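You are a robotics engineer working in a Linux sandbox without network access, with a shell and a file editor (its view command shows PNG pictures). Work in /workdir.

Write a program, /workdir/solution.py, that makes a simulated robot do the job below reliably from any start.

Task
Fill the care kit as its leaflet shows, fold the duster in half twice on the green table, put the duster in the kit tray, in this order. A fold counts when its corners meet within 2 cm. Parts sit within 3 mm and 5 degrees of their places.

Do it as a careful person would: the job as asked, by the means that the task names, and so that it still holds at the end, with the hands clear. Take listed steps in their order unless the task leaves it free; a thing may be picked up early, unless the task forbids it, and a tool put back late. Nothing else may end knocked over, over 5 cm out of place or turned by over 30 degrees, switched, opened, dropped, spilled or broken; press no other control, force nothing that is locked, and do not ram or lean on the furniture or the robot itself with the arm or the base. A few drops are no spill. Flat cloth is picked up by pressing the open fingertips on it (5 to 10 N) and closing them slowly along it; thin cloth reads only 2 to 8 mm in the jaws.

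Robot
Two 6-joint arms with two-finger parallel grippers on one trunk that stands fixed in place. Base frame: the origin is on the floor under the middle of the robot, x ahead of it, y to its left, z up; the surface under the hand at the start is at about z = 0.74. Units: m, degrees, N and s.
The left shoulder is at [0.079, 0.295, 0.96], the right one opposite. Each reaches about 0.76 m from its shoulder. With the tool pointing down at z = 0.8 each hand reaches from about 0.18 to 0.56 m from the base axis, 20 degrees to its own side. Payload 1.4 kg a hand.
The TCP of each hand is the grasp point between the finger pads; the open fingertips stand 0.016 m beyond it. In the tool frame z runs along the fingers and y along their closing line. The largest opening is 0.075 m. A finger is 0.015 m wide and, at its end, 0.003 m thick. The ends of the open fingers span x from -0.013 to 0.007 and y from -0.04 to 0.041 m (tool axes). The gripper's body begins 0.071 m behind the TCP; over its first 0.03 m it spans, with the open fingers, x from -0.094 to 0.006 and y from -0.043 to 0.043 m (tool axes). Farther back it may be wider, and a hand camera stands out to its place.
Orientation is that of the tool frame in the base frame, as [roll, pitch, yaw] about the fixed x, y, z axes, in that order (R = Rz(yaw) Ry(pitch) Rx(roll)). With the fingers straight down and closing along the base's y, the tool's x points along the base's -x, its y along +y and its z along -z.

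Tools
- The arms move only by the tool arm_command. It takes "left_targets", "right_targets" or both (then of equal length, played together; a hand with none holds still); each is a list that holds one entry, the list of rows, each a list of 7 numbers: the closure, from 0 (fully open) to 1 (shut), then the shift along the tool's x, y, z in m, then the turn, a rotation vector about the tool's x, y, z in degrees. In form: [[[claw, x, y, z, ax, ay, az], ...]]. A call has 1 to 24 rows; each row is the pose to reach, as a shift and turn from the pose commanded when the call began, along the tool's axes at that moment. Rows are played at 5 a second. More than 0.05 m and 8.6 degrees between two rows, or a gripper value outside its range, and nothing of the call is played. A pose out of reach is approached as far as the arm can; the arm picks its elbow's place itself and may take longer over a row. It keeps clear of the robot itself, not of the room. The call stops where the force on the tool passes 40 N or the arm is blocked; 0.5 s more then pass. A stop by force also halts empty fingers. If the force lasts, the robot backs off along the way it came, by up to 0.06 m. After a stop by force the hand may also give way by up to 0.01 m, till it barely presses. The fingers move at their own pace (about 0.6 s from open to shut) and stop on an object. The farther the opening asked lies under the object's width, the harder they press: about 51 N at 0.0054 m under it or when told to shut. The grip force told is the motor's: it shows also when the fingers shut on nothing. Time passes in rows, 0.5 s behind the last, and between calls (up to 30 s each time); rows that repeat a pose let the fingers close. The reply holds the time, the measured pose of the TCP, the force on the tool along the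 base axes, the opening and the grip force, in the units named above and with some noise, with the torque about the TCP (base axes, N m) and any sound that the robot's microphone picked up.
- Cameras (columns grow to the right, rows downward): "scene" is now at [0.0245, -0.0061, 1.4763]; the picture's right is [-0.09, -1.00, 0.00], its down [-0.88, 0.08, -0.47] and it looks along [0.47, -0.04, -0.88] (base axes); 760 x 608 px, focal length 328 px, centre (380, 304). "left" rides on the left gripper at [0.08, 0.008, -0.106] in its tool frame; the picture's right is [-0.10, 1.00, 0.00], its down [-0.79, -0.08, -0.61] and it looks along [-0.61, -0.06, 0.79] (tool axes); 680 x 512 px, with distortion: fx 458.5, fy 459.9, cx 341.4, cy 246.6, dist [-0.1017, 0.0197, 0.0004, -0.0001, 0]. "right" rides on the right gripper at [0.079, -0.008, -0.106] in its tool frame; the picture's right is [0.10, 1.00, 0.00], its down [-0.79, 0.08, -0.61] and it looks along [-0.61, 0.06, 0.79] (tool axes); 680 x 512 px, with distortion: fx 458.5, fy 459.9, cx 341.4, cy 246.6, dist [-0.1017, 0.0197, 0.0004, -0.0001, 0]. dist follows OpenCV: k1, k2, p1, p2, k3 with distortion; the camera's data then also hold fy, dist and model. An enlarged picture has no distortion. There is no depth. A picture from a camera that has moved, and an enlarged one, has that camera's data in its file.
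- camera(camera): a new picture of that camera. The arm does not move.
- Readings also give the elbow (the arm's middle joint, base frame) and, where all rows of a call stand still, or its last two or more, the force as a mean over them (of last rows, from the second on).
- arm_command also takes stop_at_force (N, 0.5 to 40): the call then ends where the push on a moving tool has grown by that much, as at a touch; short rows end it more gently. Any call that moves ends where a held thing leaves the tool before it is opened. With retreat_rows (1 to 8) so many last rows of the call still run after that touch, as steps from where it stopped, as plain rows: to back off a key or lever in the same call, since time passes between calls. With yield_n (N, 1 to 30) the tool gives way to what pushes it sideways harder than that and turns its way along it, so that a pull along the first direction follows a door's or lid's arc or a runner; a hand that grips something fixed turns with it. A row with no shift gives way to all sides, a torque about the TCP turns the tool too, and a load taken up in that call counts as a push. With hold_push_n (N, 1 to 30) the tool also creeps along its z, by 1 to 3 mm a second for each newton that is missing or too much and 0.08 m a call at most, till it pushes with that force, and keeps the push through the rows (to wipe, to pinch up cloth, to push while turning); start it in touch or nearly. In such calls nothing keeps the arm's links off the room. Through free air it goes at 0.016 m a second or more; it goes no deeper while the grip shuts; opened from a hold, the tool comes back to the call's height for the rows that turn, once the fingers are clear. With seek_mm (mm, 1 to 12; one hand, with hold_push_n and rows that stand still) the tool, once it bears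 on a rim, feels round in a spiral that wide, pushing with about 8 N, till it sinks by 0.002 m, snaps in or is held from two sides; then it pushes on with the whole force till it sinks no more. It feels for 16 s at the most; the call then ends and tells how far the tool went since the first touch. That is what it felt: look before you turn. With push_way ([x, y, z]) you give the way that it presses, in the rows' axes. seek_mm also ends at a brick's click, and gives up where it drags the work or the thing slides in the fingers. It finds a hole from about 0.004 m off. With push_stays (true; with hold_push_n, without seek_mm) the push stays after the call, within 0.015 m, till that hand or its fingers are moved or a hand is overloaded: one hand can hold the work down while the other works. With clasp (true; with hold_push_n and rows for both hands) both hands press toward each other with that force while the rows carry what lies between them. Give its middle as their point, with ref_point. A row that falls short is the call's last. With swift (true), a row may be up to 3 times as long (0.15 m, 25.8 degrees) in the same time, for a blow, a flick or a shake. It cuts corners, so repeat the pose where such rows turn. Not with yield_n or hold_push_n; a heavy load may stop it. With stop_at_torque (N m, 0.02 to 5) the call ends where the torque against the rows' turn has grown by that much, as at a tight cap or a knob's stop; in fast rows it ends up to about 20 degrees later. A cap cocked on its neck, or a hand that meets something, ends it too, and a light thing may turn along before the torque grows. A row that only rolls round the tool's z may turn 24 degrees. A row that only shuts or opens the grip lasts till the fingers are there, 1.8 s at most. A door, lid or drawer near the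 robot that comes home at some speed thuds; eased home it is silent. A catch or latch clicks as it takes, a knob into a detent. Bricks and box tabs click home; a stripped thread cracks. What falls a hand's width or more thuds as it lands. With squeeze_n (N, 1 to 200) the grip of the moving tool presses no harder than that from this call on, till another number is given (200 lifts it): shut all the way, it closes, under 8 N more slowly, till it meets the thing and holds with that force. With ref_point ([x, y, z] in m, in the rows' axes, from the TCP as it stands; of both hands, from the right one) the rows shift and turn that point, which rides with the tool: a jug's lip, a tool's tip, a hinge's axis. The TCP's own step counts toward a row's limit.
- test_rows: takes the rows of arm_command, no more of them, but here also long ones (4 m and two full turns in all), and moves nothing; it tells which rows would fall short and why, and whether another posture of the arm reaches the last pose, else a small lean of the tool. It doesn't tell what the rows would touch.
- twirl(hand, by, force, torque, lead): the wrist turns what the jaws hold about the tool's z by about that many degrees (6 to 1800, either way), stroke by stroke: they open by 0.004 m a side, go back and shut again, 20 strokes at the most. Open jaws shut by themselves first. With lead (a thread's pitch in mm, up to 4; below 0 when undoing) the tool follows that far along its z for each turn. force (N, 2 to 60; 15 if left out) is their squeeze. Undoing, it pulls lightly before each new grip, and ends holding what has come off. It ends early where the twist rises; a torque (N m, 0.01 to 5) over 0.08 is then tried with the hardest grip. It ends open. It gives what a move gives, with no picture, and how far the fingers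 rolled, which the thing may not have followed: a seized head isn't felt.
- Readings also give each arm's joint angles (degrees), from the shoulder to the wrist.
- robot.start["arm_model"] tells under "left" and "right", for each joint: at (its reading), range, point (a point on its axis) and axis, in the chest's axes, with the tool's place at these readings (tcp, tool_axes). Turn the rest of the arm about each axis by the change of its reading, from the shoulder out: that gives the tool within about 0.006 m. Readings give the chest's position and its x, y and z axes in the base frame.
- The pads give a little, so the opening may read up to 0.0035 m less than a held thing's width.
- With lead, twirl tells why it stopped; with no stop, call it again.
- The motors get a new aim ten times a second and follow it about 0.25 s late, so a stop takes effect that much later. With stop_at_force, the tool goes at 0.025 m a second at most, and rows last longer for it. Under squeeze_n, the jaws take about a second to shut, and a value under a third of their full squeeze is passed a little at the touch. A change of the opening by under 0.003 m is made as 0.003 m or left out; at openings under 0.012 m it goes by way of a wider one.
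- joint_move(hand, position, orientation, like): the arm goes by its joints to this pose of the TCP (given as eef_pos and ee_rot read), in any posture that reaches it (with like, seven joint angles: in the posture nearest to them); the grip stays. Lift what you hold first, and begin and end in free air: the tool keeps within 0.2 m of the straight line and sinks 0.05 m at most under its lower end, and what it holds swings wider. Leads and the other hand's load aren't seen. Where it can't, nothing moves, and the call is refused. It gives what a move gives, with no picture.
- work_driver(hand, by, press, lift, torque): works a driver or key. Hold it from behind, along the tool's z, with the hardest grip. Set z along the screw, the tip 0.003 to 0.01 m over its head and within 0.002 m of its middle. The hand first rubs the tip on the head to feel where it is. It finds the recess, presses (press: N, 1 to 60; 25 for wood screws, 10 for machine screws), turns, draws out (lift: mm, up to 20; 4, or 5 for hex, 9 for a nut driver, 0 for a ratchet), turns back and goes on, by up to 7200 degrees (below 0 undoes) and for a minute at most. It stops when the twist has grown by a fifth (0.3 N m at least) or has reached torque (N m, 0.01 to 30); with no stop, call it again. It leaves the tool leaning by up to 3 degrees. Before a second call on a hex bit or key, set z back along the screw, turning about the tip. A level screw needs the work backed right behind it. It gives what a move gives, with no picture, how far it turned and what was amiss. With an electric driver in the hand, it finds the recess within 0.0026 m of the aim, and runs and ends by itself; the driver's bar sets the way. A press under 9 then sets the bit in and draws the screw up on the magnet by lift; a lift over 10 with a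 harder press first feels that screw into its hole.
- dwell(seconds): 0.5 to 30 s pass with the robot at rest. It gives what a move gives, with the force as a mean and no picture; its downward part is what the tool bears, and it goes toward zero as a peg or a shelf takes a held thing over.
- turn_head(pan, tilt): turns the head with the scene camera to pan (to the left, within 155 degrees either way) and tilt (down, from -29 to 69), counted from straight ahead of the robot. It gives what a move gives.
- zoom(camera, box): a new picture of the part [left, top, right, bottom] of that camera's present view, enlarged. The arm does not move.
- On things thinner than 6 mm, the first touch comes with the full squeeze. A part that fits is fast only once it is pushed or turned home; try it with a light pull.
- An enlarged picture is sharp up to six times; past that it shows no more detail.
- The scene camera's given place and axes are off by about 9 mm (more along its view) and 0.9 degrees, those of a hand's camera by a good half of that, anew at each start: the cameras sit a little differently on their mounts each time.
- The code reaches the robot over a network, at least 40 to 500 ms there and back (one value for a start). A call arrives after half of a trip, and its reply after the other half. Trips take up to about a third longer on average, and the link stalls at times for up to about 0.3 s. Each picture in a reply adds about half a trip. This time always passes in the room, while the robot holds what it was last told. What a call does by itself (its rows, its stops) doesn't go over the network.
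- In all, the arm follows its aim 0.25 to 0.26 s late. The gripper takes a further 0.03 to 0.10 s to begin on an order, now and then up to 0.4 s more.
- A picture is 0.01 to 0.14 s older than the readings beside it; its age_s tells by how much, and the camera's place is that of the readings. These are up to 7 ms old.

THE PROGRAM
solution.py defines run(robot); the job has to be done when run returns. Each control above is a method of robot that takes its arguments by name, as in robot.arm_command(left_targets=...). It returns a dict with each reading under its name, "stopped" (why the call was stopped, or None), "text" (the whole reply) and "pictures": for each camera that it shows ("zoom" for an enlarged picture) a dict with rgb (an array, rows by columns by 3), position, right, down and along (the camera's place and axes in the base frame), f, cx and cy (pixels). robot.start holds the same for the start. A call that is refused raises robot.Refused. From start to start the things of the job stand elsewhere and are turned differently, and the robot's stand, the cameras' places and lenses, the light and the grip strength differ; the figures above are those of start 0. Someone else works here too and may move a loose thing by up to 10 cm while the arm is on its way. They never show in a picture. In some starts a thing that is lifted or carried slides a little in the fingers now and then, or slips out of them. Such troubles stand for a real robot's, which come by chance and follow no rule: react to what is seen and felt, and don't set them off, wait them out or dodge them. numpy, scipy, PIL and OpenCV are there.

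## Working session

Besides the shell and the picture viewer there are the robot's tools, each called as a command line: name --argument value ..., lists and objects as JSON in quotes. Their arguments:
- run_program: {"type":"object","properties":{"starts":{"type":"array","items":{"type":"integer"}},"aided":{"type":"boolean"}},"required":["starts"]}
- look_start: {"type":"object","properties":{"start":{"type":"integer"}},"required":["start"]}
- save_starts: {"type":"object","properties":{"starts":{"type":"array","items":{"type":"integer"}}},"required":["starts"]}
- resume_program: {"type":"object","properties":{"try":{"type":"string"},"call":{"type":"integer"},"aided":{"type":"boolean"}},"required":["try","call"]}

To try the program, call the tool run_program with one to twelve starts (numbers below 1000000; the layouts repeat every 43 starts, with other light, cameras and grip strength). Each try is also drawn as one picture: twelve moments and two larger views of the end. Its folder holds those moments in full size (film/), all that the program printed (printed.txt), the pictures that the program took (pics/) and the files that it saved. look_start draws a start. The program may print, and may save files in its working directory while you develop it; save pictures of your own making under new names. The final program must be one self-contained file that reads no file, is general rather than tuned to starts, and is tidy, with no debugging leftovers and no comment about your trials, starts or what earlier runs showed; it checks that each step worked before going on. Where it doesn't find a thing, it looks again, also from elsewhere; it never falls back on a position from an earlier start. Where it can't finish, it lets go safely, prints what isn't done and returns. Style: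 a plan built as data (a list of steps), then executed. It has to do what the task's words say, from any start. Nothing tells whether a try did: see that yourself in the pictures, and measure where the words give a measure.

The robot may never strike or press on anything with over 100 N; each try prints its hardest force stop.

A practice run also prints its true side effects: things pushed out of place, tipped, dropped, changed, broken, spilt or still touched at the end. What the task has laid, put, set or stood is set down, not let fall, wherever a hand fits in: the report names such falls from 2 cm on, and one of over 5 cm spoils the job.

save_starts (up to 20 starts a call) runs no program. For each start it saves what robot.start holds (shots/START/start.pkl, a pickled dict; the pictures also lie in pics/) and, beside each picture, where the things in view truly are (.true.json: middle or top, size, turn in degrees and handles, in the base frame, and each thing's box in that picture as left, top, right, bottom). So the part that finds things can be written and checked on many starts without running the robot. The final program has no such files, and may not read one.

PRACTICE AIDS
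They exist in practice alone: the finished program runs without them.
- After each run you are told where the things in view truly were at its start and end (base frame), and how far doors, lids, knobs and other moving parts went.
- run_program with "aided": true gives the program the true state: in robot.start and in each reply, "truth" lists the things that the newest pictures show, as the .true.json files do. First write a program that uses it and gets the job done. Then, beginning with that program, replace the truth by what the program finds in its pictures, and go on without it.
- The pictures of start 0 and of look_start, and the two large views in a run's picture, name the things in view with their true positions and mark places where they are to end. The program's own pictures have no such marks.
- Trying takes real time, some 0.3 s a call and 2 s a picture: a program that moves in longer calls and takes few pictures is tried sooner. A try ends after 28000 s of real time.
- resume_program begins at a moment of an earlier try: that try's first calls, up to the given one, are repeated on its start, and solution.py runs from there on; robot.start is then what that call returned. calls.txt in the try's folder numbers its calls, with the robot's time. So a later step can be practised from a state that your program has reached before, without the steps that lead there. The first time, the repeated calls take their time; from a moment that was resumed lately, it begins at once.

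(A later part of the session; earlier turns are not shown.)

```bash
cd /workdir && cat src/g_cell.py src/d_things.py dev/devx.py dev/ka.py
```

```text
# ---------------------------------------------------------------- the workplace

HEAD_TILT = 54
# Where each hand looks at the duster from: ahead and outward of its middle, height, turn and lean.
SIGHTS = ((-0.10, 0.04, 0.97, 0, 0), (-0.03, 0.0, 0.93, 35, 10), (-0.14, 0.10, 0.89, 0, 28), (0.03, 0.10, 0.90, -30, 20),
          (0.08, 0.03, 0.88, 0, 30), (-0.06, -0.10, 0.88, 0, 14), (-0.10, 0.02, 0.88, -35, 4))


class Cell(Body):
    """The robot with what it knows of its table."""

    def __init__(self, robot):
        super().__init__(robot)
        self.head = self.table = self.rim = self.tray = self.leaflet = None
        self.parts, self.seated, self.loads = {}, set(), {}
        self.mount, self.casts = np.zeros(6), {}

    def from_head(self, at=None, half_width=0.28):
        """A picture from the head, whole or enlarged about a point."""
        box = None
        if at is not None:
            half = np.array([1.0, 0.8]) * half_width * 1000 * self.head.pixels_per_mm(at)
            middle = np.clip(self.head.project(at), half, self.head.size - half)
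            box = np.r_[middle - half, middle + half]
        return View(self.picture("scene", box), self.casts["scene"]).nudged(self.mount)

    def from_hand(self, arm, box=None):
        """A picture from a hand at rest, in the place that its readings give."""
        self.call("dwell", seconds=0.5)
        picture = self.picture(arm.name, box)
        if self.casts.get(arm.name) is None and box is None:
            self.casts[arm.name] = colour_cast(View(picture))
        return View(picture, self.casts.get(arm.name))

    def survey_table(self):
        for arm in self.arms:
            self.park(arm)
        for pan, tilt in ((0, HEAD_TILT), (0, HEAD_TILT + 8), (10, HEAD_TILT), (-10, HEAD_TILT)):
            self.call("turn_head", pan=pan, tilt=tilt)
            picture = self.picture("scene")
            self.casts["scene"] = colour_cast(View(picture))
            self.head, self.mount = View(picture, self.casts["scene"]), np.zeros(6)
            place = find_rectangle(self.head, greenness(self.head), TABLE_SIZE, TABLE_Z, 20)
            if place is None:
                continue
            close = [self.from_head(at_height(place, TABLE_Z) + (x, y, 0)) for x in (-0.16, 0.16) for y in (0.25, -0.25)]
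            self.table, self.mount, matching = fit_table(self.head, close, place)
            if matching > 120:
                self.head = self.head.nudged(self.mount)
                return
        raise Trouble("the green table was not found")

    def survey_duster(self):
        rim = duster_rim(self.from_head())
        if rim is None:
            raise Trouble("the duster was not found")
        self.rim = duster_rim(self.from_head(rim[0].mean(0), 0.27))

    def unhidden(self, view, free=None, but=None):
        """The mask without the pixels that known parts cover."""
        free = np.ones(view.size[::-1], np.float32) if free is None else free
        for part, pose in self.parts.items():
            if part is not but and (pose.at - view.eye) @ view.axes[:, 2] > 0.05:
                free = masked(view, free, part_points(part, pose), 2)
        return free

    def survey_tray(self):
        """Finds the tray, and with it the parts that sit in it. Returns a close picture of it."""
        for middle in (at_height(self.table, TABLE_Z), None):
            wide = self.from_head(middle, 0.55)
            rough = find_rectangle(wide, (1 - greenness(wide)) * (1 - yellowness(wide)), TRAY_SIZE, BLOCK_TOP, 44)
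            if rough is None:
                continue
            view = self.from_head(at_height(rough, BLOCK_TOP) + (0.02, 0, 0), 0.2)
            self.parts = {part: standing(hole_floor(rough, part)) for part in self.seated}
            tray = fit_tray(view, rough, self.unhidden(view))
            if tray is not None:
                self.tray, self.leaflet = tray, leaflet_end(wide, self.table)
                self.parts = {part: standing(hole_floor(tray, part)) for part in self.seated}
                return view
        raise Trouble("the kit tray was not found")

    def sits_in_hole(self, view, part):
        hole = hole_floor(self.tray, part)
        pose = find_part(view, sunk(part), spots_round(hole, 0.014, 0.014, 0.001), self.unhidden(view, but=part))
        print('   sits', part.name, pose is not None and mm(pose.at - hole)) #D
        return pose is not None and norm(pose.at - hole) < 0.0045

    def search(self, view, part, free=None, fallen=False):
        """Looks for a part in a picture, on the table and in the tray."""
        spots = spots_round(at_height(self.table, TABLE_Z), *TABLE_SIZE / 2, 0.003 if fallen else 0.002)
        in_tray = level_pose(self.tray).inward(spots)
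        on_tray = (np.abs(in_tray[:, :2]) < TRAY_SIZE / 2).all(1)
        spots[on_tray, 2] = np.where(in_tray[on_tray, 0] > BLOCK_FRONT, BLOCK_TOP, TRAY_FLOOR)
        room = (spots[:, 1] > self.leaflet) | (spots[:, 0] < self.table[0] + 0.09)
        for other, pose in self.parts.items():
            room &= norm((spots - pose.at)[:, :2]) > other.drums[0][0] + part.drums[0][0] - 0.004
        attitudes = [about_z(turn) @ ON_ITS_SIDE for turn in range(0, 360, 12)] if fallen else [UPRIGHT]
        pose = find_part(view, part, spots[room] + UP * part.drums[0][0] * fallen, self.unhidden(view, free), attitudes)
        if pose is not None:
            self.parts[part] = pose

    def views_of_table(self):
        """Ever closer pictures of the table, from the head and then from the hands, each with its mask."""
        middle = at_height(self.table, TABLE_Z)
        for x, y, half_width in ((-0.05, 0.22, 0.37), (-0.12, -0.2, 0.28), (-0.14, 0.2, 0.3), (0.1, 0.28, 0.26)):
            yield self.from_head(middle + (x, y, 0), half_width), None
        for arm, x, y in ((self.left, -0.2, 0.3), (self.left, 0.0, 0.3), (self.left, -0.2, 0.05), (self.right, -0.2, -0.2)):
            self.travel(arm, arm.drawn_in(Pose(middle + (x - 0.08, y, 0.23), attitude(0, 0))))
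            view = self.sight(arm)[0]
            free = arm.free_of_hand(view)
            self.park(arm)
            yield view, free

    def survey_kit(self, wanted):
        """Finds tray, duster and parts anew; for a wanted part that doesn't show, looks again from elsewhere."""
        for arm in self.arms:
            self.park(arm)
        if self.sits_in_hole(self.survey_tray(), wanted):
            self.seated.add(wanted)
            self.parts[wanted] = standing(hole_floor(self.tray, wanted))
            return
        self.survey_duster()
        for count, (view, free) in enumerate(self.views_of_table()):
            for part in PARTS:
                if part not in self.parts:
                    self.search(view, part, free)
            if wanted not in self.parts and count:
                self.search(view, wanted, free, fallen=True)
            if wanted in self.parts:
                return
        raise Trouble(f"the {wanted.name} was not found on the table")

    def landmarks(self, eye):
        points, tangents = table_edges(self.table)
        open_side = (points[:, 0] < self.table[0]) | (points[:, 1] > self.table[1] + 0.2)
        edges = [self.rim, (points[open_side], tangents[open_side])]
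        return joined(edges if self.tray is None else edges + [tray_edges(self.tray)])

    def sight(self, arm, edges=None, carried=None):
        """A picture from a hand in its true place, and the tool's pose by the known edges in it, or None."""
        def fit(view, prior):
            free = self.unhidden(view, arm.free_of_hand(view))
            if carried is not None:
                free = masked(view, free, carried, 6)
            return fit_edges(view, prior, edges or self.landmarks(view.eye), free)

        seen = arm.learn(self.from_hand(arm), fit)
        keep(self, arm, *seen) #D
        return seen

    def find_fingertips(self, arm):
        middle = self.rim[0].mean(0)
        for height, back in ((0.88, 0.08), (0.91, 0.1), (0.86, 0.04)):
            self.travel(arm, leaning(arm, np.zeros(3), at_height(middle - back * unit(flat(middle - arm.base)), height)))
            view = self.from_hand(arm, (150, 66, 530, 352))
            pixels = fingertip_pixels(view, view.project(arm.reading.outward(TIP_CORNERS)))
            if pixels is not None:
                return arm.learn_tips(view, pixels)
        raise Trouble(f"the {arm.name} fingertips could not be made out")

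    def calibrate(self, arm):
        self.grip([arm], WIDEST)
        self.find_fingertips(arm)
        middle, seen = flat(self.rim[0].mean(0)), 0
        for ahead, outward, height, turn, lean in SIGHTS:
            pose = leaning(arm, np.zeros(3), middle + (ahead, outward * arm.side, height), turn * arm.side, lean)
            if pose is not None:
                self.travel(arm, pose)
                seen += self.sight(arm)[1] is not None
        self.park(arm)
        if seen < 4:
            raise Trouble(f"the {arm.name} hand's camera did not recognise the table")

# ---------------------------------------------------------------- table and duster

TABLE_SIZE = np.array([0.616, 0.897])
TABLE_TONE = np.array([-0.12, -0.12])
DUSTER_SIDE = 0.323
DUSTER_Z = TABLE_Z + 0.001


def colour_cast(view):
    """The camera's colour cast, judged by the green table top, or None if too little of that shows."""
    pixels = np.stack(np.meshgrid(*(np.arange(0, n, 4) for n in view.size)), -1)
    level, red, blue = view.tones[::4, ::4].transpose(2, 0, 1)
    spot = view.on_plane(pixels, TABLE_Z)
    table = ((np.abs(spot[..., 0] - 0.53) < 0.3) & (np.abs(spot[..., 1]) < 0.55) & (level > 4.2)
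             & (np.abs(red + blue + 0.26) < 0.09) & (np.abs(red - blue - 0.03) < 0.25))
    if table.sum() < 300:
        return None
    return np.array([np.median(red[table]), np.median(blue[table])]) - TABLE_TONE


def greenness(view):
    """About 1 on the green table, lit or in shadow, and 0 on everything else."""
    red, blue = view.tones[..., 1], view.tones[..., 2]
    return np.clip((-red - blue - 0.09) / 0.1, 0, 1) * np.clip((0.22 - red + blue) / 0.1, 0, 1)


def yellowness(view):
    """About 1 on the yellow duster and 0 on the table, the tray and the robot."""
    red, blue = view.tones[..., 1], view.tones[..., 2]
    return np.clip((-blue - 0.27) / 0.14, 0, 1) * np.clip((-red - blue - 0.27) / 0.1, 0, 1)


def table_corners(place):
    signs = np.array([[-1, 1], [-1, -1], [1, -1], [1, 1]])
    corners = np.c_[signs * TABLE_SIZE / 2, np.zeros(4)] @ about_z(np.degrees(place[2])).T
    return corners + (place[0], place[1], TABLE_Z)


def table_edges(place, near_side=True):
    c = table_corners(place)
    return joined([segment(c[i], c[(i + 1) % 4], 80) for i in range(0 if near_side else 1, 4)])


def find_rectangle(view, mask, size, z, turns):
    """Middle and turn of the level rectangle that a mask of the picture fills best, roughly, or None."""
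    cell, best = 0.005, (0.25, None)
    inner, outer = (np.round((size + grown) / cell / 2).astype(int) * 2 for grown in (0.0, 0.06))
    band = np.pad(np.pad(np.zeros(inner - 12), 6, constant_values=1), 6, constant_values=-1).astype(np.float32)
    grid = np.stack(np.meshgrid(np.arange(-0.1, 1.3, cell), np.arange(-0.9, 0.9, cell), [z], indexing="ij"), -1)[:, :, 0]
    for turn in range(-turns, turns + 1, 2):
        spots = grid @ about_z(turn).T
        score = cv2.matchTemplate(sample(mask, view.project(spots))[..., 0], band, cv2.TM_CCORR) / (band > 0).sum()
        if score.max() > best[0]:
            row, column = np.array(np.unravel_index(score.argmax(), score.shape)) + outer // 2
            best = score.max(), np.r_[spots[row, column, :2], np.radians(turn)]
    return best[1]


def fit_table(wide, close, place):
    """Lays the table's rim on its pictures. Returns the table's place and the scene camera's mounting error.

    The robot's stand may hide the near side, so that side counts only at the end, and only where it agrees.
    """
    mean = np.r_[np.zeros(6), place]
    sigma = np.r_[0.005, 0.005, 0.009, [0.009] * 3, 0.1, 0.1, 0.1]
    x, green = mean, {id(view): greenness(view) for view in [wide] + close}
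    for views, reach, near_side in (([wide], 9, False), ([wide], 4, False), (close, 6, False), (close, 3, False),
                                    (close, 5, True), (close, 3, True)):
        points, tangents = table_edges(x[6:], near_side)
        seen = []
        for view in views:
            edges = find_edges(view.nudged(x), points, tangents, reach, green[id(view)] * 100)
            sides = edges.pixels[:, None] + edges.normals[:, None] * np.array([-7, -4, 4, 7])[:, None]
            across = sample(green[id(view)], sides)[..., 0] if len(sides) else np.zeros((0, 4))
            clean = (across[:, :2].min(1) > 0.7) & (across[:, 2:].max(1) < 0.4)
            seen.append((view, Edges(*(part[clean] for part in edges))))

        def residuals(x):
            points = table_edges(x[6:], near_side)[0]
            return np.concatenate([misfit(view.nudged(x), points, edges) for view, edges in seen])

        x = solve(residuals, x, mean, sigma, reach / 3)[0]
    return x[6:], x[:6], int((np.abs(residuals(x)) < 1).sum())


def duster_rim(view, z=DUSTER_Z):
    """The duster's outline on the table, anticlockwise with a point every 4 mm, or None."""
    mask = cv2.morphologyEx((yellowness(view) > 0.5).astype(np.uint8), cv2.MORPH_OPEN, np.ones((3, 3)))
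    pixels = border(mask)
    if len(pixels) < 100:
        return None
    points = ndimage.gaussian_filter1d(view.on_plane(pixels, z), 2, axis=0, mode="wrap")
    way = np.r_[0, np.cumsum(norm(np.diff(points, axis=0)))]
    points = np.stack([np.interp(np.arange(0, way[-1], 0.004), way, c) for c in points.T], 1)
    tangents = unit(np.roll(points, -1, 0) - np.roll(points, 1, 0))
    edges = find_edges(view, points, tangents, 3)
    points[edges.index] = view.on_plane(edges.pixels, z)
    return points, tangents


def duster_corners(rim):
    """The four corners on an outline: near left, near right, far right, far left."""
    points = rim[0]
    turn = (cv2.minAreaRect((points[:, :2] * 1000).astype(np.float32))[2] + 45) % 90 - 45
    corners = []
    for way in (135, 225, 315, 45):
        tip = (points @ about_z(turn + way)[:, 0]).argmax()
        sides = [points[(tip + sign * np.arange(2, 7)) % len(points), :2] for sign in (-1, 1)]
        normals = np.array([np.linalg.svd(side - side.mean(0))[2][1] for side in sides])
        offsets = [normal @ (side.mean(0) - points[tip, :2]) for normal, side in zip(normals, sides)]
        step = np.linalg.lstsq(normals, offsets, rcond=0.3)[0]
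        corners.append(points[tip] + np.r_[step, 0.0] * (norm(step) < 0.006))
    return np.array(corners)


def fingertip_pixels(view, expected):
    """Where the two dark fingertips end in a picture that has the duster behind them, or None."""
    level, tips = view.smooth.max(2), []
    for column, row in expected.astype(int):
        left, top = max(column - 110, 0), max(row - 110, 0)
        window = level[top:row + 130, left:column + 110]
        dark, light = np.percentile(window, 3), np.median(window[:40])
        rows, columns = np.nonzero(largest_patch(window < (2 * dark + light) / 3))
        if light < 1.7 * dark or len(rows) < 500 or rows.min() < 5:
            return None
        tips.append([left + columns[rows <= rows.min() + 4].mean(), top + rows.min() - 1.0])
    return np.array(tips)


def contrast(view):
    """The picture as colour more than brightness, so that shadows count for little."""
    return view.tones * np.float32([25, 150, 150])


def fit_edges(view, prior, edges, free):
    """The nudge that lays known edges on a picture and its covariance, or None if too few of them match."""
    colours, x = contrast(view), np.zeros(6)
    wander = view.focal[0] * np.sqrt(np.trace(prior[3:, 3:]) + np.trace(prior[:3, :3]) / 0.3 ** 2)
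    x[3:5] = best_shift(view, *edges, np.clip(3 * wander, 30, 90), colours, free)[::-1] * (1, -1) / view.focal
    for reach in [r for r in (20, 13) if r < 2 * wander] + [9, 6, 4, 3]:
        found = find_edges(view.nudged(x), *edges, reach, colours if reach > 4 else None, free)
        x, spread = solve(lambda x: misfit(view.nudged(x), edges[0], found), x, np.zeros(6), prior, reach / 3)
    matching = (np.abs(misfit(view.nudged(x), edges[0], found)) < 1.4).sum()
    print('   match', matching, len(found.index)) #D
    if matching < max(18, (0.6 if matching > 40 else 0.75) * len(found.index)):
        return None
    return x, np.linalg.inv((np.linalg.inv(spread) + 7 * np.linalg.inv(prior)) / 8)


import pickle, time
np.set_printoptions(precision=3,suppress=True,linewidth=170)
LAY={0: [0.423, 0.032, 0.535, -0.02], 1: [0.499, -0.004, 0.585, -0.07], 2: [0.413, 0.119, 0.535, 0.08], 3: [0.499, 0.02, 0.585, -0.02], 4: [0.439, 0.134, 0.535, 0.08], 5: [0.474, 0.029, 0.585, -0.02], 6: [0.479, 0.073, 0.585, 0.03], 7: [0.445, -0.034, 0.535, -0.07], 8: [0.434, 0.024, 0.535, -0.02], 9: [0.51, 0.149, 0.585, 0.08], 10: [0.489, 0.084, 0.585, 0.03], 11: [0.488, -0.079, 0.585, -0.12], 12: [0.475, -0.006, 0.585, -0.07], 13: [0.467, 0.133, 0.585, 0.08], 14: [0.537, 0.109, 0.635, 0.03], 15: [0.488, 0.064, 0.585, 0.03], 16: [0.4, 0.08, 0.485, 0.03], 17: [0.524, 0.063, 0.635, 0.03], 18: [0.504, 0.03, 0.585, -0.02], 19: [0.426, -0.011, 0.535, -0.07], 20: [0.42, 0.011, 0.535, -0.02], 21: [0.408, 0.133, 0.535, 0.08], 22: [0.378, 0.077, 0.485, 0.03], 23: [0.506, -0.032, 0.585, -0.07], 24: [0.457, 0.019, 0.585, -0.02], 25: [0.465, 0.018, 0.585, -0.02], 26: [0.427, -0.013, 0.535, -0.07], 27: [0.459, -0.087, 0.585, -0.12], 28: [0.435, 0.049, 0.535, -0.02], 29: [0.549, 0.019, 0.635, -0.02], 30: [0.452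, 0.068, 0.535, 0.03], 31: [0.47, -0.03, 0.585, -0.07], 32: [0.539, 0.084, 0.635, 0.03], 33: [0.536, -0.031, 0.635, -0.07], 34: [0.5, 0.069, 0.585, 0.03], 35: [0.533, 0.014, 0.635, -0.02], 36: [0.497, 0.062, 0.585, 0.03], 37: [0.484, 0.116, 0.585, 0.03], 38: [0.487, 0.066, 0.585, 0.03], 39: [0.503, 0.123, 0.585, 0.08], 40: [0.422, -0.031, 0.535, -0.07], 41: [0.469, 0.074, 0.585, 0.03], 42: [0.528, 0.115, 0.635, 0.08]}
def layout(robot):
    T=robot.start['truth']; k=[t for t in T if t['name']=='duster'][0]['centre'][:2]+[t for t in T if t['name']=='green table'][0]['top'][:2]
    return min(LAY,key=lambda s:norm(np.subtract(LAY[s],k)))
def to_map(c,P):
    t=c.true_table; return (np.array(P,float)-[t[0],t[1],0])@about_z(np.degrees(c.table[2])).T+[c.table[0],c.table[1],0]
def setup(robot,arms=(0,1)):
    c=Cell(robot); c.true_table=[t for t in robot.start['truth'] if t['name']=='green table'][0]['top']
    c.survey_table(); c.survey_duster()
    for i in arms: c.calibrate(c.arms[i])
    return c
def shot(c,at,w=0.25):
    half=np.array([1,.8])*w*1000*c.head.pixels_per_mm(at); m=c.head.project(at)
    return c.robot.zoom(camera='scene',box=[int(v) for v in np.r_[m-half,m+half]])['truth']
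def cloth(c,tag,at=None,w=.25):
    T=shot(c,c.rim[0].mean(0) if at is None else at,w); t=[t for t in T if t['name']=='duster'][0]; C=to_map(c,t['own_corners'])
    open('tags.txt','a').write(f"{tag.replace(' ','_')} {c.robot.pics}\n")
    print(tag,(C*1e3-[0,0,740]).round().astype(int).tolist(),'top',t['top_z'],'open',t['lies_open']); return C
def mm(v): return (np.asarray(v)*1e3).round(1).tolist()
import builtins, traceback
_log=open('log.txt','w')
def print(*a): builtins.print(*a,file=_log,flush=True)
class Proxy:
    def __init__(s,r): s.r=r; s.start=r.start; s.Refused=r.Refused; s.f=open('replies.txt','w'); s.n=0; s.pics=0
    def __getattr__(s,name):
        def call(**k):
            r=getattr(s.r,name)(**k); s.n+=1; s.pics+=name in('camera','zoom')
            if name in('camera','zoom'): s.truth=r.get('truth',[])
            s.f.write(f"#{s.n} {name} { {a:(len(b[0]) if 'targets' in a else b) for a,b in k.items()} }\n")
            if name not in('camera','zoom'): s.f.write(r['text']+'\n')
            s.f.flush(); return r
        return call
def run(robot):
    t0=time.time()
    try: experiment(Proxy(robot))
    except Exception: print(traceback.format_exc()[-600:])
    print('real',round(time.time()-t0))
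def dump(c,name):
    c.call('dwell',seconds=.5); print('DUMP',name,c.robot.n)
    slim=lambda v:{k:x for k,x in v.__dict__.items() if k not in('rgb','smooth','tones')}
    pickle.dump(dict(arms=[(a.bias,a.doubt,a.opening) for a in c.arms],head=slim(c.head),rest={k:v for k,v in c.__dict__.items() if k not in('robot','left','right','arms','head')}),open(name+'.pkl','wb'))
def restore(robot,path):
    S=pickle.load(open(path,'rb')); c=Cell(robot); c.__dict__.update(S['rest']); c.head=object.__new__(View); c.head.__dict__.update(S['head'])
    for a,(b,d,o) in zip(c.arms,S['arms']): a.bias,a.doubt,a.opening=b,d,o
    return c
def next_job():
    import json; Q=json.load(open('/workdir/dev/queue.json')); json.dump(Q[1:],open('/workdir/dev/queue.json','w')); print('JOB',Q[0]); return Q[0]
def cached(robot,s,run='033',name='fold2'):
    c=restore(robot,f'/workdir/runs/{run}_start{s}/{name}.pkl'); c.left.opening=c.right.opening=WIDEST
    c.park(c.left); c.park(c.right); c.call('turn_head',pan=0,tilt=HEAD_TILT); return c

def truth_of(c,part,at):
    T=[t for t in c.robot.truth if t['name']==part.name.replace('dark ','').replace('light ','')]
    if not T: return None
    t=min(T,key=lambda t:norm((to_map(c,t['centre'])-at)[:2])); p=to_map(c,t['centre']); p[2]=t['foot_top_z'][0]
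    return 'err',mm(at-p),t['tilt']
def ready(robot):
    s=layout(robot); path=f'/workdir/dev/cal/{s}.pkl'
    if os.path.exists(path) and not FRESH:
        c=restore(robot,path); c.left.opening=c.right.opening=WIDEST; c.park(c.left); c.park(c.right); c.call('turn_head',pan=0,tilt=HEAD_TILT)
    else:
        c=setup(robot); dump(c,path[:-4])
    c.x0=c.table[0]-.308; return c,s
import os
FRESH=False; WRONG=np.zeros(3)
def tag(c,t): open('tags.txt','a').write(f"{t} {c.robot.pics}\n")
def topple(c,part,turn):
    c.survey_kit(part); arm=c.left
    load=pick_up(c,arm,part,best_grasp(c,arm,c.parts[part],part,opening_for(part,.011),[g for g in upright_grasps(part) if g.tips==max(part.tips)]))
    spot=at_height(c.rim[0].mean(0)+[-.03,0,0],.741); carry(c,arm,load,holding(arm,load,spot))
    p=Pose(spot+UP*.045,attitude(turn,-5)); q=p.carrying(load.held)
    if q.axes[2,2]>.85: p=Pose(p.at,attitude(turn,-25))
    p=p.shifted(UP*(.743-part_points(part,p.carrying(load.held))[:,2].min())); go(c,arm,[p.shifted(UP*.015),p],.01); let_go_of(c,arm,load,.02); print('TOPPLED')
def experiment(robot):
    global WRONG
    c,s=ready(robot); WRONG=np.array({30:(.003,0,0)}.get(s,(0,0,0)))
    for part in PARTS:
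        print('PART',part.name,robot.n,robot.pics); tag(c,part.name.split()[0])
        turn={(0,'dark'):0,(0,'light'):-70,(8,'oil'):-30,(8,'light'):20}.get((s,part.name.split()[0]))
        if turn is not None: topple(c,part,turn)
        seat_part(c,part)

KEEP=[]
def keep(c,a,view,seen):
    KEEP.append(dict(pic=c.robot.pics,arm=a.name,eye=view.eye,axes=view.axes,tool=tuple(seen or a.pose),ok=seen is not None,width=a.width,tray=c.tray,parts={p.name:tuple(v) for p,v in c.parts.items()},load=c.loads.get(a) and (c.loads[a].part.name,tuple(c.loads[a].held))))
    pickle.dump(KEEP,open('keep.pkl','wb'))
```

```bash
cd /workdir && cat src/c_view.py && cat dev/yd.py && cat dev/yg.py && cat v.sh mk.sh
```

```text
# ---------------------------------------------------------------- pictures

class View:
    """A picture and its camera. The columns of `axes` are right, down and along.

    `tones` holds log brightness and the log ratios of red and of blue to green, less the colour cast.
    """

    def __init__(self, picture, cast=None):
        cast = (0.0, 0.0) if cast is None else cast
        self.rgb = np.asarray(picture["rgb"], np.float32)
        self.eye = np.array(picture["position"], float)
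        self.axes = Rotation.from_matrix(np.array([picture[k] for k in ("right", "down", "along")]).T).as_matrix()
        self.focal = np.array([picture["f"], picture.get("fy", picture["f"])])
        self.centre = np.array([picture["cx"], picture["cy"]]) - 0.5
        self.lens = np.array(picture.get("dist", (0.0, 0.0)), float)[:2]
        self.size = np.array(self.rgb.shape[1::-1])
        self.smooth = cv2.GaussianBlur(self.rgb, (0, 0), 0.9)
        red, green, blue = np.log(cv2.GaussianBlur(self.rgb, (0, 0), 1.2) + 8).transpose(2, 0, 1)
        self.tones = np.dstack([green, red - green - cast[0], blue - green - cast[1]]).astype(np.float32)

    def placed(self, eye, axes):
        view = object.__new__(View)
        view.__dict__.update(self.__dict__, eye=eye, axes=axes)
        return view

    def nudged(self, x):
        """The same picture, its camera shifted and turned along its own axes."""
        return self.placed(self.eye + self.axes @ x[:3], self.axes @ turned(x[3:6]))

    def bend(self, n):
        r2 = np.minimum((n * n).sum(-1, keepdims=True), 2.0)
        return 1 + self.lens[0] * r2 + self.lens[1] * r2 * r2

    def project(self, points):
        v = (np.asarray(points) - self.eye) @ self.axes
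        n = v[..., :2] / np.maximum(v[..., 2:], 1e-3)
        return n * self.bend(n) * self.focal + self.centre

    def ray(self, pixels):
        n = seen = (np.asarray(pixels, float) - self.centre) / self.focal
        for _ in range(6):
            n = seen / self.bend(n)
        return np.concatenate([n, np.ones_like(n[..., :1])], -1) @ self.axes.T

    def on_plane(self, pixels, z):
        ray = self.ray(pixels)
        return self.eye + ray * (z - self.eye[2]) / np.minimum(ray[..., 2:], -1e-3)

    def shows(self, pixels, margin=2):
        return ((pixels >= margin) & (pixels < self.size - 1 - margin)).all(-1)

    def pixels_per_mm(self, point):
        return self.focal[0] * 1e-3 / ((point - self.eye) @ self.axes[:, 2])

    def normals(self, points, tangents):
        """Where edge points appear, and the direction across the edge there."""
        pixels = self.project(points)
        along = unit(self.project(points + tangents * 1e-4) - pixels)
        return pixels, np.stack([-along[:, 1], along[:, 0]], 1)


def sample(image, pixels):
    """The image's values at a two-dimensional array of pixels."""
    pixels = np.clip(pixels, -1, 4000).astype(np.float32)
    parts = [cv2.remap(image, pixels[i:i + 30000], None, cv2.INTER_LINEAR, borderMode=cv2.BORDER_REPLICATE)
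             for i in range(0, len(pixels), 30000)]
    return np.concatenate(parts).reshape(*pixels.shape[:2], -1)


def largest_patch(mask):
    count, labels, stats, _ = cv2.connectedComponentsWithStats(mask.astype(np.uint8))
    return labels == 1 + stats[1:, cv2.CC_STAT_AREA].argmax() if count > 1 else np.zeros(mask.shape, bool)


def border(mask):
    """The pixels round a mask's largest patch, in order."""
    contours = cv2.findContours(mask.astype(np.uint8), cv2.RETR_EXTERNAL, cv2.CHAIN_APPROX_NONE)[0]
    return max(contours, key=cv2.contourArea)[:, 0].astype(float) if contours else np.zeros((0, 2))


Edges = namedtuple("Edges", "index pixels normals")


def find_edges(view, points, tangents, reach, image=None, free=None):
    """For each point of a model edge, the strongest edge in the picture within `reach` pixels across it."""
    image = view.smooth if image is None else image
    pixels, normals = view.normals(points, tangents)
    offsets = np.arange(-reach - 0.5, reach + 0.6, 0.5)
    profile = sample(image, pixels[:, None] + normals[:, None] * offsets[:, None])
    slope = norm(profile[:, 2:] - profile[:, :-2])
    peak = np.clip(slope.argmax(1), 1, slope.shape[1] - 2)
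    before, top, after = (slope[np.arange(len(peak)), peak + k] for k in (-1, 0, 1))
    offset = offsets[peak + 1] + 0.25 * (before - after) / np.minimum(before - 2 * top + after, -1e-6)
    good = (top >= before) & (top >= after) & (top > 1.5) & view.shows(pixels, reach + 1)
    if free is not None:
        good &= sample(free, pixels[:, None])[:, 0, 0] > 0.5
    return Edges(np.flatnonzero(good), (pixels + normals * offset[:, None])[good], normals[good])


def misfit(view, points, edges):
    """How many pixels the model's points lie off the edges found for them."""
    return ((view.project(points[edges.index]) - edges.pixels) * edges.normals).sum(1)


def edge_worth(view, image, pixels, normals, step, free=None):
    """Near 1 where the image has an edge across the normal, else near 0 or below."""
    along = normals[..., ::-1] * (1, -1)
    across, along = (norm(sample(image, pixels + way * step) - sample(image, pixels - way * step)) for way in (normals, along))
    worth = (across - along) / (across + along + 12) * view.shows(pixels)
    return worth if free is None else worth * sample(free, pixels)[..., 0]


def best_shift(view, points, tangents, reach, image, free=None):
    """The shift in pixels that lays a model's edges best on the picture's."""
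    pixels, normals = view.normals(points, tangents)
    step = max(1.5, reach / 25)
    steps = np.arange(-reach, reach + 0.1, step)
    shifts = np.stack(np.meshgrid(steps, steps), -1).reshape(-1, 1, 2)
    worth = edge_worth(view, cv2.GaussianBlur(image, (0, 0), step / 1.5), pixels + shifts, normals, step, free)
    return shifts[worth.sum(1).argmax(), 0]


def masked(view, free, points, margin):
    """The mask without the pixels that a convex thing covers."""
    hull, free = cv2.convexHull(np.round(np.clip(view.project(points), -9000, 9000)).astype(np.int32)), free.copy()
    cv2.fillConvexPoly(free, hull, 0.0)
    cv2.polylines(free, [hull], True, 0.0, 1 + int(2 * margin))
    return free


def fit_model(view, model, x, spread, reaches, free=None):
    """Lays the edges that `model` gives for x on the picture. Returns x and the share of the visible ones that match."""
    mean = np.array(x, float)
    for reach in reaches:
        found = find_edges(view, *model(x), reach, free=free)
        x = solve(lambda x: misfit(view, model(x)[0], found), x, mean, spread, reach / 3)[0]
    points = model(x)[0]
    pixels = view.project(points)
    visible = view.shows(pixels, 4) * (1 if free is None else sample(free, pixels[:, None])[:, 0, 0])
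    near = max(1.2, 0.6 * view.pixels_per_mm(points.mean(0)))
    return x, (np.abs(misfit(view, points, found)) < near).sum() / max(visible.sum(), 0.35 * len(points))

def floor(c,P,m=.004):
    x,y=(P[:,:2]-[c.table[0]-.105,c.table[1]-.266]).T; z=np.full(len(P),.74)
    inside=(abs(x)<.158+m)&(abs(y)<.118+m); z[inside]=.766
    z[(abs(x+.041)<.111-m)&(abs(y)<.112-m)]=.745; z[(x>.078)&inside]=.825; z[P[:,0]<.165+m]=.84; return z
def clearance(c,a,p,w):
    F=p.outward(np.vstack([finger_points(w,s) for s in(-1,1)])); B=p.outward(np.vstack([CAM,BODY,WR]))
    return min((F[:,2]-floor(c,F)).min()+.008,(B[:,2]-floor(c,B,.012)).min()-.004,a.leeway(p)-.01)
def hand(a,at,u,lean,tilt): return placing(TIP,at,turned(-u*np.radians(tilt))@attitude(bearing(-u*a.side),lean))
def pair(c,m,u,half,leans,tilt,w=0.,quiet=False,lower=0.):
    """Poses as near as possible to these leans and tilt. lower: the place is that of the lower finger, jaws this far open."""
    P={}; info=[]; n=np.cross(u,UP)
    for a,lean in zip(c.arms,leans):
        best=None
        for _,l,t in sorted((abs(t-tilt)+1.5*(l-lean),l,t) for l in range(lean,lean+21,5) for t in range(0,61,5)):
            p=hand(a,m+u*half*a.side,u,l,t).shifted((n*np.cos(np.radians(t))+UP*np.sin(np.radians(t)))*(lower/2+.0035*(lower>0))); r=clearance(c,a,p,max(w,lower))
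            if best is None or r>best[0]: best=r,l,t,p
            if r>0: break
        P[a]=best[3]; info+=[best[1],best[2]]+([round(best[0]*1e3)] if best[0]<0 else [])
    if not quiet: c.info.append(tuple(info))
    c.fits=len(info)==4; return P
def state(c,tag,at,w=.15):
    D=cloth(c,'_'+tag,at,w); E=D-D[1]; print(' ',tag,'SPREAD',spread(D),'vs B1: T2',mm(E[2])[:2],'T3',mm(E[3]),'B0',mm(E[0])); return D
def flip(c,C,a0=-.004,w=.041,force=12,ia=.013,ic=.022,lean=28,pull=0,tilt=-25,grip=.036,zl=.012,out=.008,side=.016,wo=.03,fwd=.008,st=.0005):
    R,Lf=c.right,c.left; Cl,O,n,u=near_end(c); d=a0+w/2; c.info=[]
    ats={R:Cl+n*(d-.002)+u*ic,Lf:O+n*(d-.003)-u*ia}; M=(ats[R]+ats[Lf])/2; half=norm(ats[R]-ats[Lf])/2; v=unit(ats[Lf]-ats[R])
    got=gather(c,level(c,M,v,half,lean),w,force,out,u,{Lf:st},n); half=norm(got[R]-got[Lf])/2+pull; peek(c,Lf,'jaws')
    D=cloth(c,'_pinched',M+n*.1,.22); print(' gath',mm((D-C)@n),'half',mm(half)); M=at_height((got[R]+got[Lf])/2,TABLE_Z); assert .001<min(a.width for a in c.arms)<.01
    F=max(c.x0+.215,.48); B=np.array([F-.178,M[1],TABLE_Z+.17])
    follow(c,[facing(c,M+UP*.025,u,half,lean,5),facing(c,(M+B)/2+UP*.01,u,half,lean,15),facing(c,B,Y,half,lean,15)],step=.015)
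    D=cloth(c,'_dragged',B+[.18,0,-.17],.18)
    far=at_height(D[[1,2]].mean(0),TABLE_Z); n=unit(flat(far-B)-Y*(half+side)); u=np.cross(UP,n); E=far-u*(half+side)-n*grip; mid=E-n*.03
    P=lambda x,z,t:facing(c,E+n*x+UP*z,u,half,lean,t)
    Q=P(0,zl,tilt); follow(c,[P(-.12,.135,5),P(-.075,.075,tilt*.7),P(-.04,.03,tilt),P(-.015,zl+.004,tilt),Q],step=.012); c.settle(Q,.002,1)
    state(c,'flipped',mid); c.grip(c.arms,wo,6,limp=True); c.move({a:[a.drawn_in(a.pose.shifted(UP*.035+n*fwd))] for a in c.arms},step=.008,limp=True)
    clear(c,c.arms); return state(c,'rough',mid)
def shut_on(c,arms,Q,G,w):
    c.play({a:[(a.aim(Q[a].toward(G[a],k)),w*(1-k)) for k in np.linspace(0,1,8)[1:]]+[(a.aim(G[a]),0)]*2 for a in arms},limp=True)
def scoop(c,C,reach=.028,w=.05,tilt=50,pinned=True,leans=(30,22),ir=.026,il=.022,gap=.0015):
    R,Lf=c.right,c.left; c.survey_duster(); K=duster_corners(c.rim); u=unit(flat(K[0]-K[1])); n=np.cross(u,UP); M=at_height(K.mean(0),TABLE_Z); c.info=[]
    t0,t1=ends(c.rim,M-n*.045,u,.015); a,b=t0+ir,t1-il; half=(b-a)/2; M=M+u*(a+b)/2
    e=[ends(c.rim,M+u*half*s,n,.012)[0] for s in(1,-1)]; E=M+n*np.mean(e); print(' crease',mm(e),'half',mm(half),'far-crease',mm((C[1]-E)@n),'dir',round(bearing(n)))
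    Q=pair(c,E+n*reach+UP*gap,u,half,leans,tilt,lower=w); G=pair(c,E+n*(reach+.002)+UP*.005,u,half,leans,c.info[-1][1]); O={a:p.shifted(-n*(reach+.014)) for a,p in Q.items()}
    def enter(arms):
        c.grip(arms,w,limp=True)
        for a in arms: c.travel(a,O[a].shifted(UP*.04),height=.84)
        c.move({a:[O[a].shifted(UP*.003)] for a in arms},step=.02,limp=True); c.settle({a:O[a] for a in arms},tries=2)
        c.move({a:[Q[a],Q[a]] for a in arms},step=.006,limp=True); print(' in',[mm(a.pose.at-Q[a].at) for a in arms],c.stopped and c.stopped[:50])
        for a in arms: peek(c,a,'in'+a.name[0],(130,60,550,376))
        shut_on(c,arms,Q,G,w)
    if pinned:
        pin(c,Lf,E+n*.105+u*.01,30,far=True); enter([R]); lift(c,Lf,UP*.04+Y*.03); D=state(c,'half',M); print('   moved',mm((D-C)[1])[:2]); enter([Lf])
    else: enter(c.arms)
    D=state(c,'held',M); print('   moved',mm((D-C)[1])[:2],[a.width for a in c.arms],c.info); peek(c,Lf,'heldl',(130,60,550,376))
    return E+n*reach,u,half,leans
def hang_lay(c,M,u,half,leans,end,v,drag=.03,H=.152,tilt=45,tag='a',over=0.,shake=0):
    c.info=[]; n=np.cross(u,UP); k=np.cross(v,UP); top=at_height(end+k*(H-.02+drag),end[2]-.008+H); half+=.002
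    P=lambda m,u,t:pair(c,m,u,half,leans,t)
    W=[P(at_height(M+n*.01,.775),u,40),P(at_height(M+n*.05,.83),u,25),P(at_height(M+n*.09,.74+H+over),u,10)]+[P(top+UP*over,v,10)]*(over>0)+[P(top,v,10)]; follow(c,W,step=.015)
    if shake:
        for _ in range(2): c.play({a:[(a.aim(p.shifted(k*d)),0) for d in(.03,-.03,.03,-.03,0,0,0,0)] for a,p in W[-1].items()},limp=True,swift=True)
    D=cloth(c,'_hang'+tag,top-UP*.08,.2); print('  hang z',mm(D[:,2]-top[2]),'x',mm((D-top)@k)); peek(c,c.left,'hang'+tag,(130,60,550,376))
    follow(c,[P((top+end+k*.02)/2-UP*drag*.2,v,tilt*.6),P(end+k*.02+UP*.006,v,tilt-5),P(end,v,tilt)],step=.012); print('  plan',c.info); state(c,'laid'+tag,end+k*.06)
    Q={a:a.pose for a in c.arms}; w=.036; O={a:p.shifted(p.axes[:,1]*np.sign(p.axes[2,1])*w*.42) for a,p in Q.items()}
    c.play({a:[(a.aim(Q[a].toward(O[a],s)),w*s) for s in(.25,.5,.75,1,1)] for a in Q},limp=True); state(c,'open'+tag,end+k*.06); return Q,O,w
def to_tray(c,M,u,half,leans,H=.152,drag=.015):
    centre=np.array([c.table[0]-.146,c.table[1]-.266,.745])
    for dy,rho in sorted(((dy,rho) for dy in np.arange(.01,.12,.01) for rho in(0,12)),key=lambda o:o[0]+o[1]*.001):
        v=dirv(90+rho); k=np.cross(v,UP); z=.008 if dy<.035 else .03; end=centre+[-.012,dy,z]-k*.05; top=at_height(end+k*(H-.02+drag),.745+H+.028)
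        if all((pair(c,m,v,half,leans,t,quiet=True),c.fits)[1] for m,t in((top,10),(top-UP*.028,10),(end,45))): break
    print(' tray dy',mm(dy),'rho',rho)
    Q,O,w=hang_lay(c,M,u,half,leans,end,v,drag,H-(z-.008),tag='t',over=.028)
    c.move({a:[a.drawn_in(p.shifted(-p.axes[:,2]*d+UP*e)) for d,e in((.02,0),(.045,0),(.06,.03))] for a,p in O.items()},step=.008,limp=True)
    clear(c,c.arms); D=state(c,'TRAY',centre,.17); print('  at',mm(D[1]-centre))
def cloth(c,tag,at=None,w=.25):
    T=shot(c,c.rim[0].mean(0) if at is None else at,w); t=[t for t in T if t['name']=='duster'][0]; C=to_map(c,t['own_corners']); c.top=round((t['top_z']-.74)*1e3)
    open('tags.txt','a').write(f"{tag.replace(' ','_')} {c.robot.pics}\n")
    if tag[0]!='_': print(tag,(C*1e3-[0,0,740]).round().astype(int).tolist(),'top',c.top)
    return C
def ints(v): return str((np.asarray(v)*1e3).round().astype(int).tolist()).replace(' ','')
def state(c,tag,at,w=.15):
    D=cloth(c,'_'+tag,at,w); print(' ',tag,'top',c.top,'S',spread(D),ints((D-D.mean(0))[:,:2 if np.ptp(D[:,2])<.004 else 3])); return D
def spin(c,way=1,offset=15,r=.10,force=3,stretch=.002,rows=22,gy=.015):
    M,u,K=rect(c); u=u*np.sign(-u[1]*way); h=bearing(u); G=np.array([np.clip(.43,c.x0+.18,c.x0+.225),max(0.,c.table[1]+gy),TABLE_Z])
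    def at(k): return {a:M+(G-M)*[min(1,1.5*k),np.clip(2*k-1,0,1),0]-way*a.side*dirv(h*(1-k)-offset*way)*(r+stretch*k) for a in c.arms}
    def path(k):
        P={}
        for a,p in at(k).items():
            head=.45*a.heading_to(p)-.55*90*a.side
            P[a]=next((q for q in (placing(TIP,p,attitude(head-(head-a.heading_to(p))*max(0,l-34)/14,l)) for l in range(22,45)) if a.reaches(q,.015)),placing(TIP,p,attitude(a.heading_to(p),44)))
        return P
    P=path(0); c.grip(c.arms,0)
    for a,p in P.items(): c.travel(a,p.shifted(UP*.03),height=.84)
    c.move({a:[p.shifted(UP*.006)] for a,p in P.items()},step=.01); pw=down(c,c.arms)
    c.grip(list(P),0,7,hold_push_n=force,push_way=pw); dz={a:(a.pose.outward(TIP)-P[a].outward(TIP))[2] for a in P}
    W=[path(k) for k in np.linspace(0,1,rows+1)[1:]]; W+=W[-1:]*2
    c.play({a:[(a.aim(w[a].shifted(UP*dz[a])),0) for w in W] for a in P},limp=True,hold_push_n=force,push_way=pw)
    c.move({a:[a.pose.shifted(UP*.04)] for a in P},step=.01); clear(c,list(P))
    C=cloth(c,'_turned',G); print('spun',c.stopped,'GAPS',ints((C[3]-C[0])[:2]),ints((C[2]-C[1])[:2]),'angle',round(bearing(way*(C[1]+C[2]-C[0]-C[3])))); return C
def pinch(c,poses,ws,force):
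    for a,p in poses.items(): c.grip([a],ws[a]); c.travel(a,p.shifted(-p.axes[:,2]*.04),height=.84)
    low={a:p.shifted(UP*.007) for a,p in poses.items()}
    c.move({a:[p] for a,p in low.items()},step=.01); c.settle(low); rows={}
    for a,w in ws.items():
        n=min(14,int(w/.0032)); rows[a]=[(a.reading,x) for x in [w]*(22-n)+list(np.linspace(w,0,n+1)[1:])+[0]*2]
    c.play(rows,limp=True,hold_push_n=force,push_way=down(c,list(poses)))
    print(' shut',[ints(a.pose.outward(TIP)-p.outward(TIP)) for a,p in poses.items()],[a.width for a in poses],c.stopped and c.stopped[:60]); return {a:a.pose.outward(TIP) for a in poses}
def sloppy(c,C,wc=.037,wo=.075,force=9,ic=.022,io=.018,lean=29,drag=.04,tilt=30,z=.008,pull=.002):
    R,Lf=c.right,c.left; c.info=[]; c.survey_duster()
    n=unit(flat(C[0]+C[3]-C[1]-C[2])); u=np.cross(UP,n); M=at_height(C.mean(0)+u*.08,TABLE_Z); t0,t1=ends(c.rim,M,u,.035); t0+=io; t1-=ic; M=M+u*(t0+t1)/2; half=(t1-t0)/2
    got=pinch(c,level(c,M,u,half,lean),{Lf:wc,R:wo},force); D=cloth(c,'_pinched',M,.2); print(' gath',ints(abs((D-C)@n)))
    half=norm(got[R]-got[Lf])/2+pull; M=at_height((got[R]+got[Lf])/2,TABLE_Z)
    end=np.array([max(.36,c.x0+.07),M[1],TABLE_Z+z]); top=end+XX*(.165+drag)+UP*(.175-z)
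    follow(c,[{a:a.pose.shifted(UP*.03) for a in c.arms},facing(c,(M+UP*.175)*.7+top*.3,u,half,lean,0),facing(c,top,Y,half,lean,12)],step=.02)
    follow(c,[facing(c,m,Y,half,lean,t) for m,t in (((top+end+XX*.02)/2-UP*drag*.2,tilt*.6),(end+XX*.02+UP*.006,tilt),(end,tilt))],step=.012)
    let_go(c,c.arms,-XX); clear(c,c.arms); return state(c,'sloppy',end+XX*.06)
def square(c):
    c.survey_duster(); K=duster_corners(c.rim); return at_height(K.mean(0),TABLE_Z),K
def twist(c,a,M,G,by,force=3):
    c.grip([a],WIDEST); n=int(max(abs(by)/5,norm(G-M)/.006,4))
    W=[leaning(a,TIP,M+(G-M)*k,by*(k-.5),most=44) for k in np.linspace(0,1,n+1)]
    W=[leaning(a,TIP,M+(G-M)*k,by*(k-.5)+a.heading_to(M)-a.heading_to(M+(G-M)*k),most=44) for k in np.linspace(0,1,n+1)]
    c.travel(a,W[0].shifted(UP*.04),height=.84); c.move({a:[W[0].shifted(UP*.009)]},step=.008); pw=down(c,[a])
    c.grip([a],WIDEST,7,hold_push_n=force,push_way=pw); dz=(a.pose.outward(TIP)-M)[2]
    c.play({a:[(a.aim(w.shifted(UP*dz)),WIDEST) for w in W[1:]+W[-1:]*2]},limp=True,hold_push_n=force,push_way=pw)
    c.move({a:[a.pose.shifted(UP*.045)]},step=.01); c.park(a)
def near_edge(c):
    M,K=square(c); d=c.rim[0]-M; pts=c.rim[0][(d[:,0]<-.03)&(abs(d[:,1]+.01)<.05)]; k=np.polyfit(pts[:,1],pts[:,0],1); u=unit(np.array([k[0],1,0])); n=np.cross(u,UP)
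    E=np.array([np.polyval(k,M[1]),M[1],TABLE_Z]); t0,t1=ends(c.rim,E+n*.02,u,.012); return E+u*t0,u,n,t1-t0,M
def rehang(c,C,reach=.026,w=.05,tilt=50,ib=.024,sep=.105,rise=.06,leans=(34,34),gap=.001,pinned=True,drag=.03,H=.172,pull=.001,again=True):
    R,Lf=c.right,c.left; O,u,n,L,M=near_edge(c); print('  edge',ints(O[:2]),round(bearing(u))-90,mm(L)); c.info=[]; half=sep/2; E=O+u*(ib+half)
    Q=pair(c,E+n*reach+UP*gap,u,half,leans,tilt,lower=w); G=pair(c,E+n*(reach+.002)+UP*.006,u,half,leans,c.info[-1][1])
    def enter(a,Q,G):
        O=Q.shifted(-n*(reach+.014)); c.grip([a],w,limp=True); c.travel(a,O.shifted(UP*.04),height=.84)
        c.move({a:[O.shifted(UP*.003)]},step=.02,limp=True); c.settle({a:O},tries=2); peek(c,a,'at'+a.name[0],(130,60,550,376))
        c.move({a:[Q,Q]},step=.006,limp=True); print(' in',ints(a.pose.at-Q.at),c.stopped and c.stopped[:50]); peek(c,a,'in'+a.name[0],(130,60,550,376))
        shut_on(c,[a],{a:Q},{a:G},w); peek(c,a,'on'+a.name[0],(130,60,550,376))
    if pinned: pin(c,Lf,O+n*.04+u*.135,32,far=True)
    enter(R,Q[R],G[R])
    if pinned: lift(c,Lf,UP*.04+Y*.05)
    sag=.135-np.sqrt(.135**2-rise**2); c.move({R:[G[R].shifted(UP*rise/2+(u+n*.5)*sag/4),G[R].shifted(UP*rise+(u+n*.5)*sag)]},step=.01,limp=True); state(c,'ramp',M)
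    enter(Lf,Q[Lf].shifted(u*sag*.25),G[Lf].shifted(u*sag*.25+UP*.006)); state(c,'held',M); print('  ',[a.width for a in c.arms],c.info)
    M=E+n*reach; half+=pull; P=lambda m,t:pair(c,m,Y,half,leans,t); k=XX
    def hang(M,end,tag,first):
        c.info=[]; top=at_height(end+k*(.145+drag),TABLE_Z+H)
        follow(c,[P(at_height(M+n*.015,first),40),P(at_height(M+n*.05,.84),25),P(at_height(M+n*.09,.74+H),8),P(top,8)],step=.015); c.call('dwell',seconds=.5)
        state(c,'hang'+tag,top-UP*.08,.2)
        follow(c,[P((top+end+k*.02)/2-UP*drag*.2,27),P(end+k*.02+UP*.006,40),P(end,45)],step=.012); state(c,'laid'+tag,end+k*.06)
    end=np.array([max(.37,c.x0+.08),M[1],TABLE_Z+.008]); hang(M,end,'1',.74+rise)
    if again: hang(end,end,'2',.775)
    Q={a:a.pose for a in c.arms}; w=.036; O={a:p.shifted(p.axes[:,1]*np.sign(p.axes[2,1])*w*.42) for a,p in Q.items()}
    c.play({a:[(a.aim(Q[a].toward(O[a],s)),w*s) for s in(.25,.5,.75,1,1)] for a in Q},limp=True); state(c,'open',end+k*.06)
    c.move({a:[a.drawn_in(p.shifted(-XX*d+UP*e)) for d,e in((.02,.002),(.04,.006),(.05,.04))] for a,p in O.items()},step=.008,limp=True)
    clear(c,c.arms); return state(c,'END',end+k*.06)
def fold2(c,C,S={},**o):
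    C=sloppy(c,C,**S); M,K=square(c); G=np.array([max(.44,c.x0+.14),M[1],TABLE_Z]); twist(c,c.left,M,G,92); C=state(c,'twisted',G)
    a=bearing(near_edge(c)[1])-90; print('  off by',round(a))
    if abs(a)>7: M,K=square(c); twist(c,c.left,M,G,-a*1.1); C=state(c,'twisted',G)
    rehang(c,C,**o)
#!/bin/sh
# v.sh run from-pattern drop-pattern
for d in /workdir/runs/$1_start*; do echo "== ${d##*start}"; sed -n "/$2/,\$p" $d/log.txt | grep -v "^real\|^DUMP${3:+\\|$3}" | cut -c1-200; grep -h "out of reach\|stopped in" $d/replies.txt | grep -v "left the tool" | cut -c1-130 | head -3; done; date
#!/bin/sh
cd /workdir; cat src/*.py dev/devx.py "$@" > solution.py; python3 -m py_compile solution.py
```

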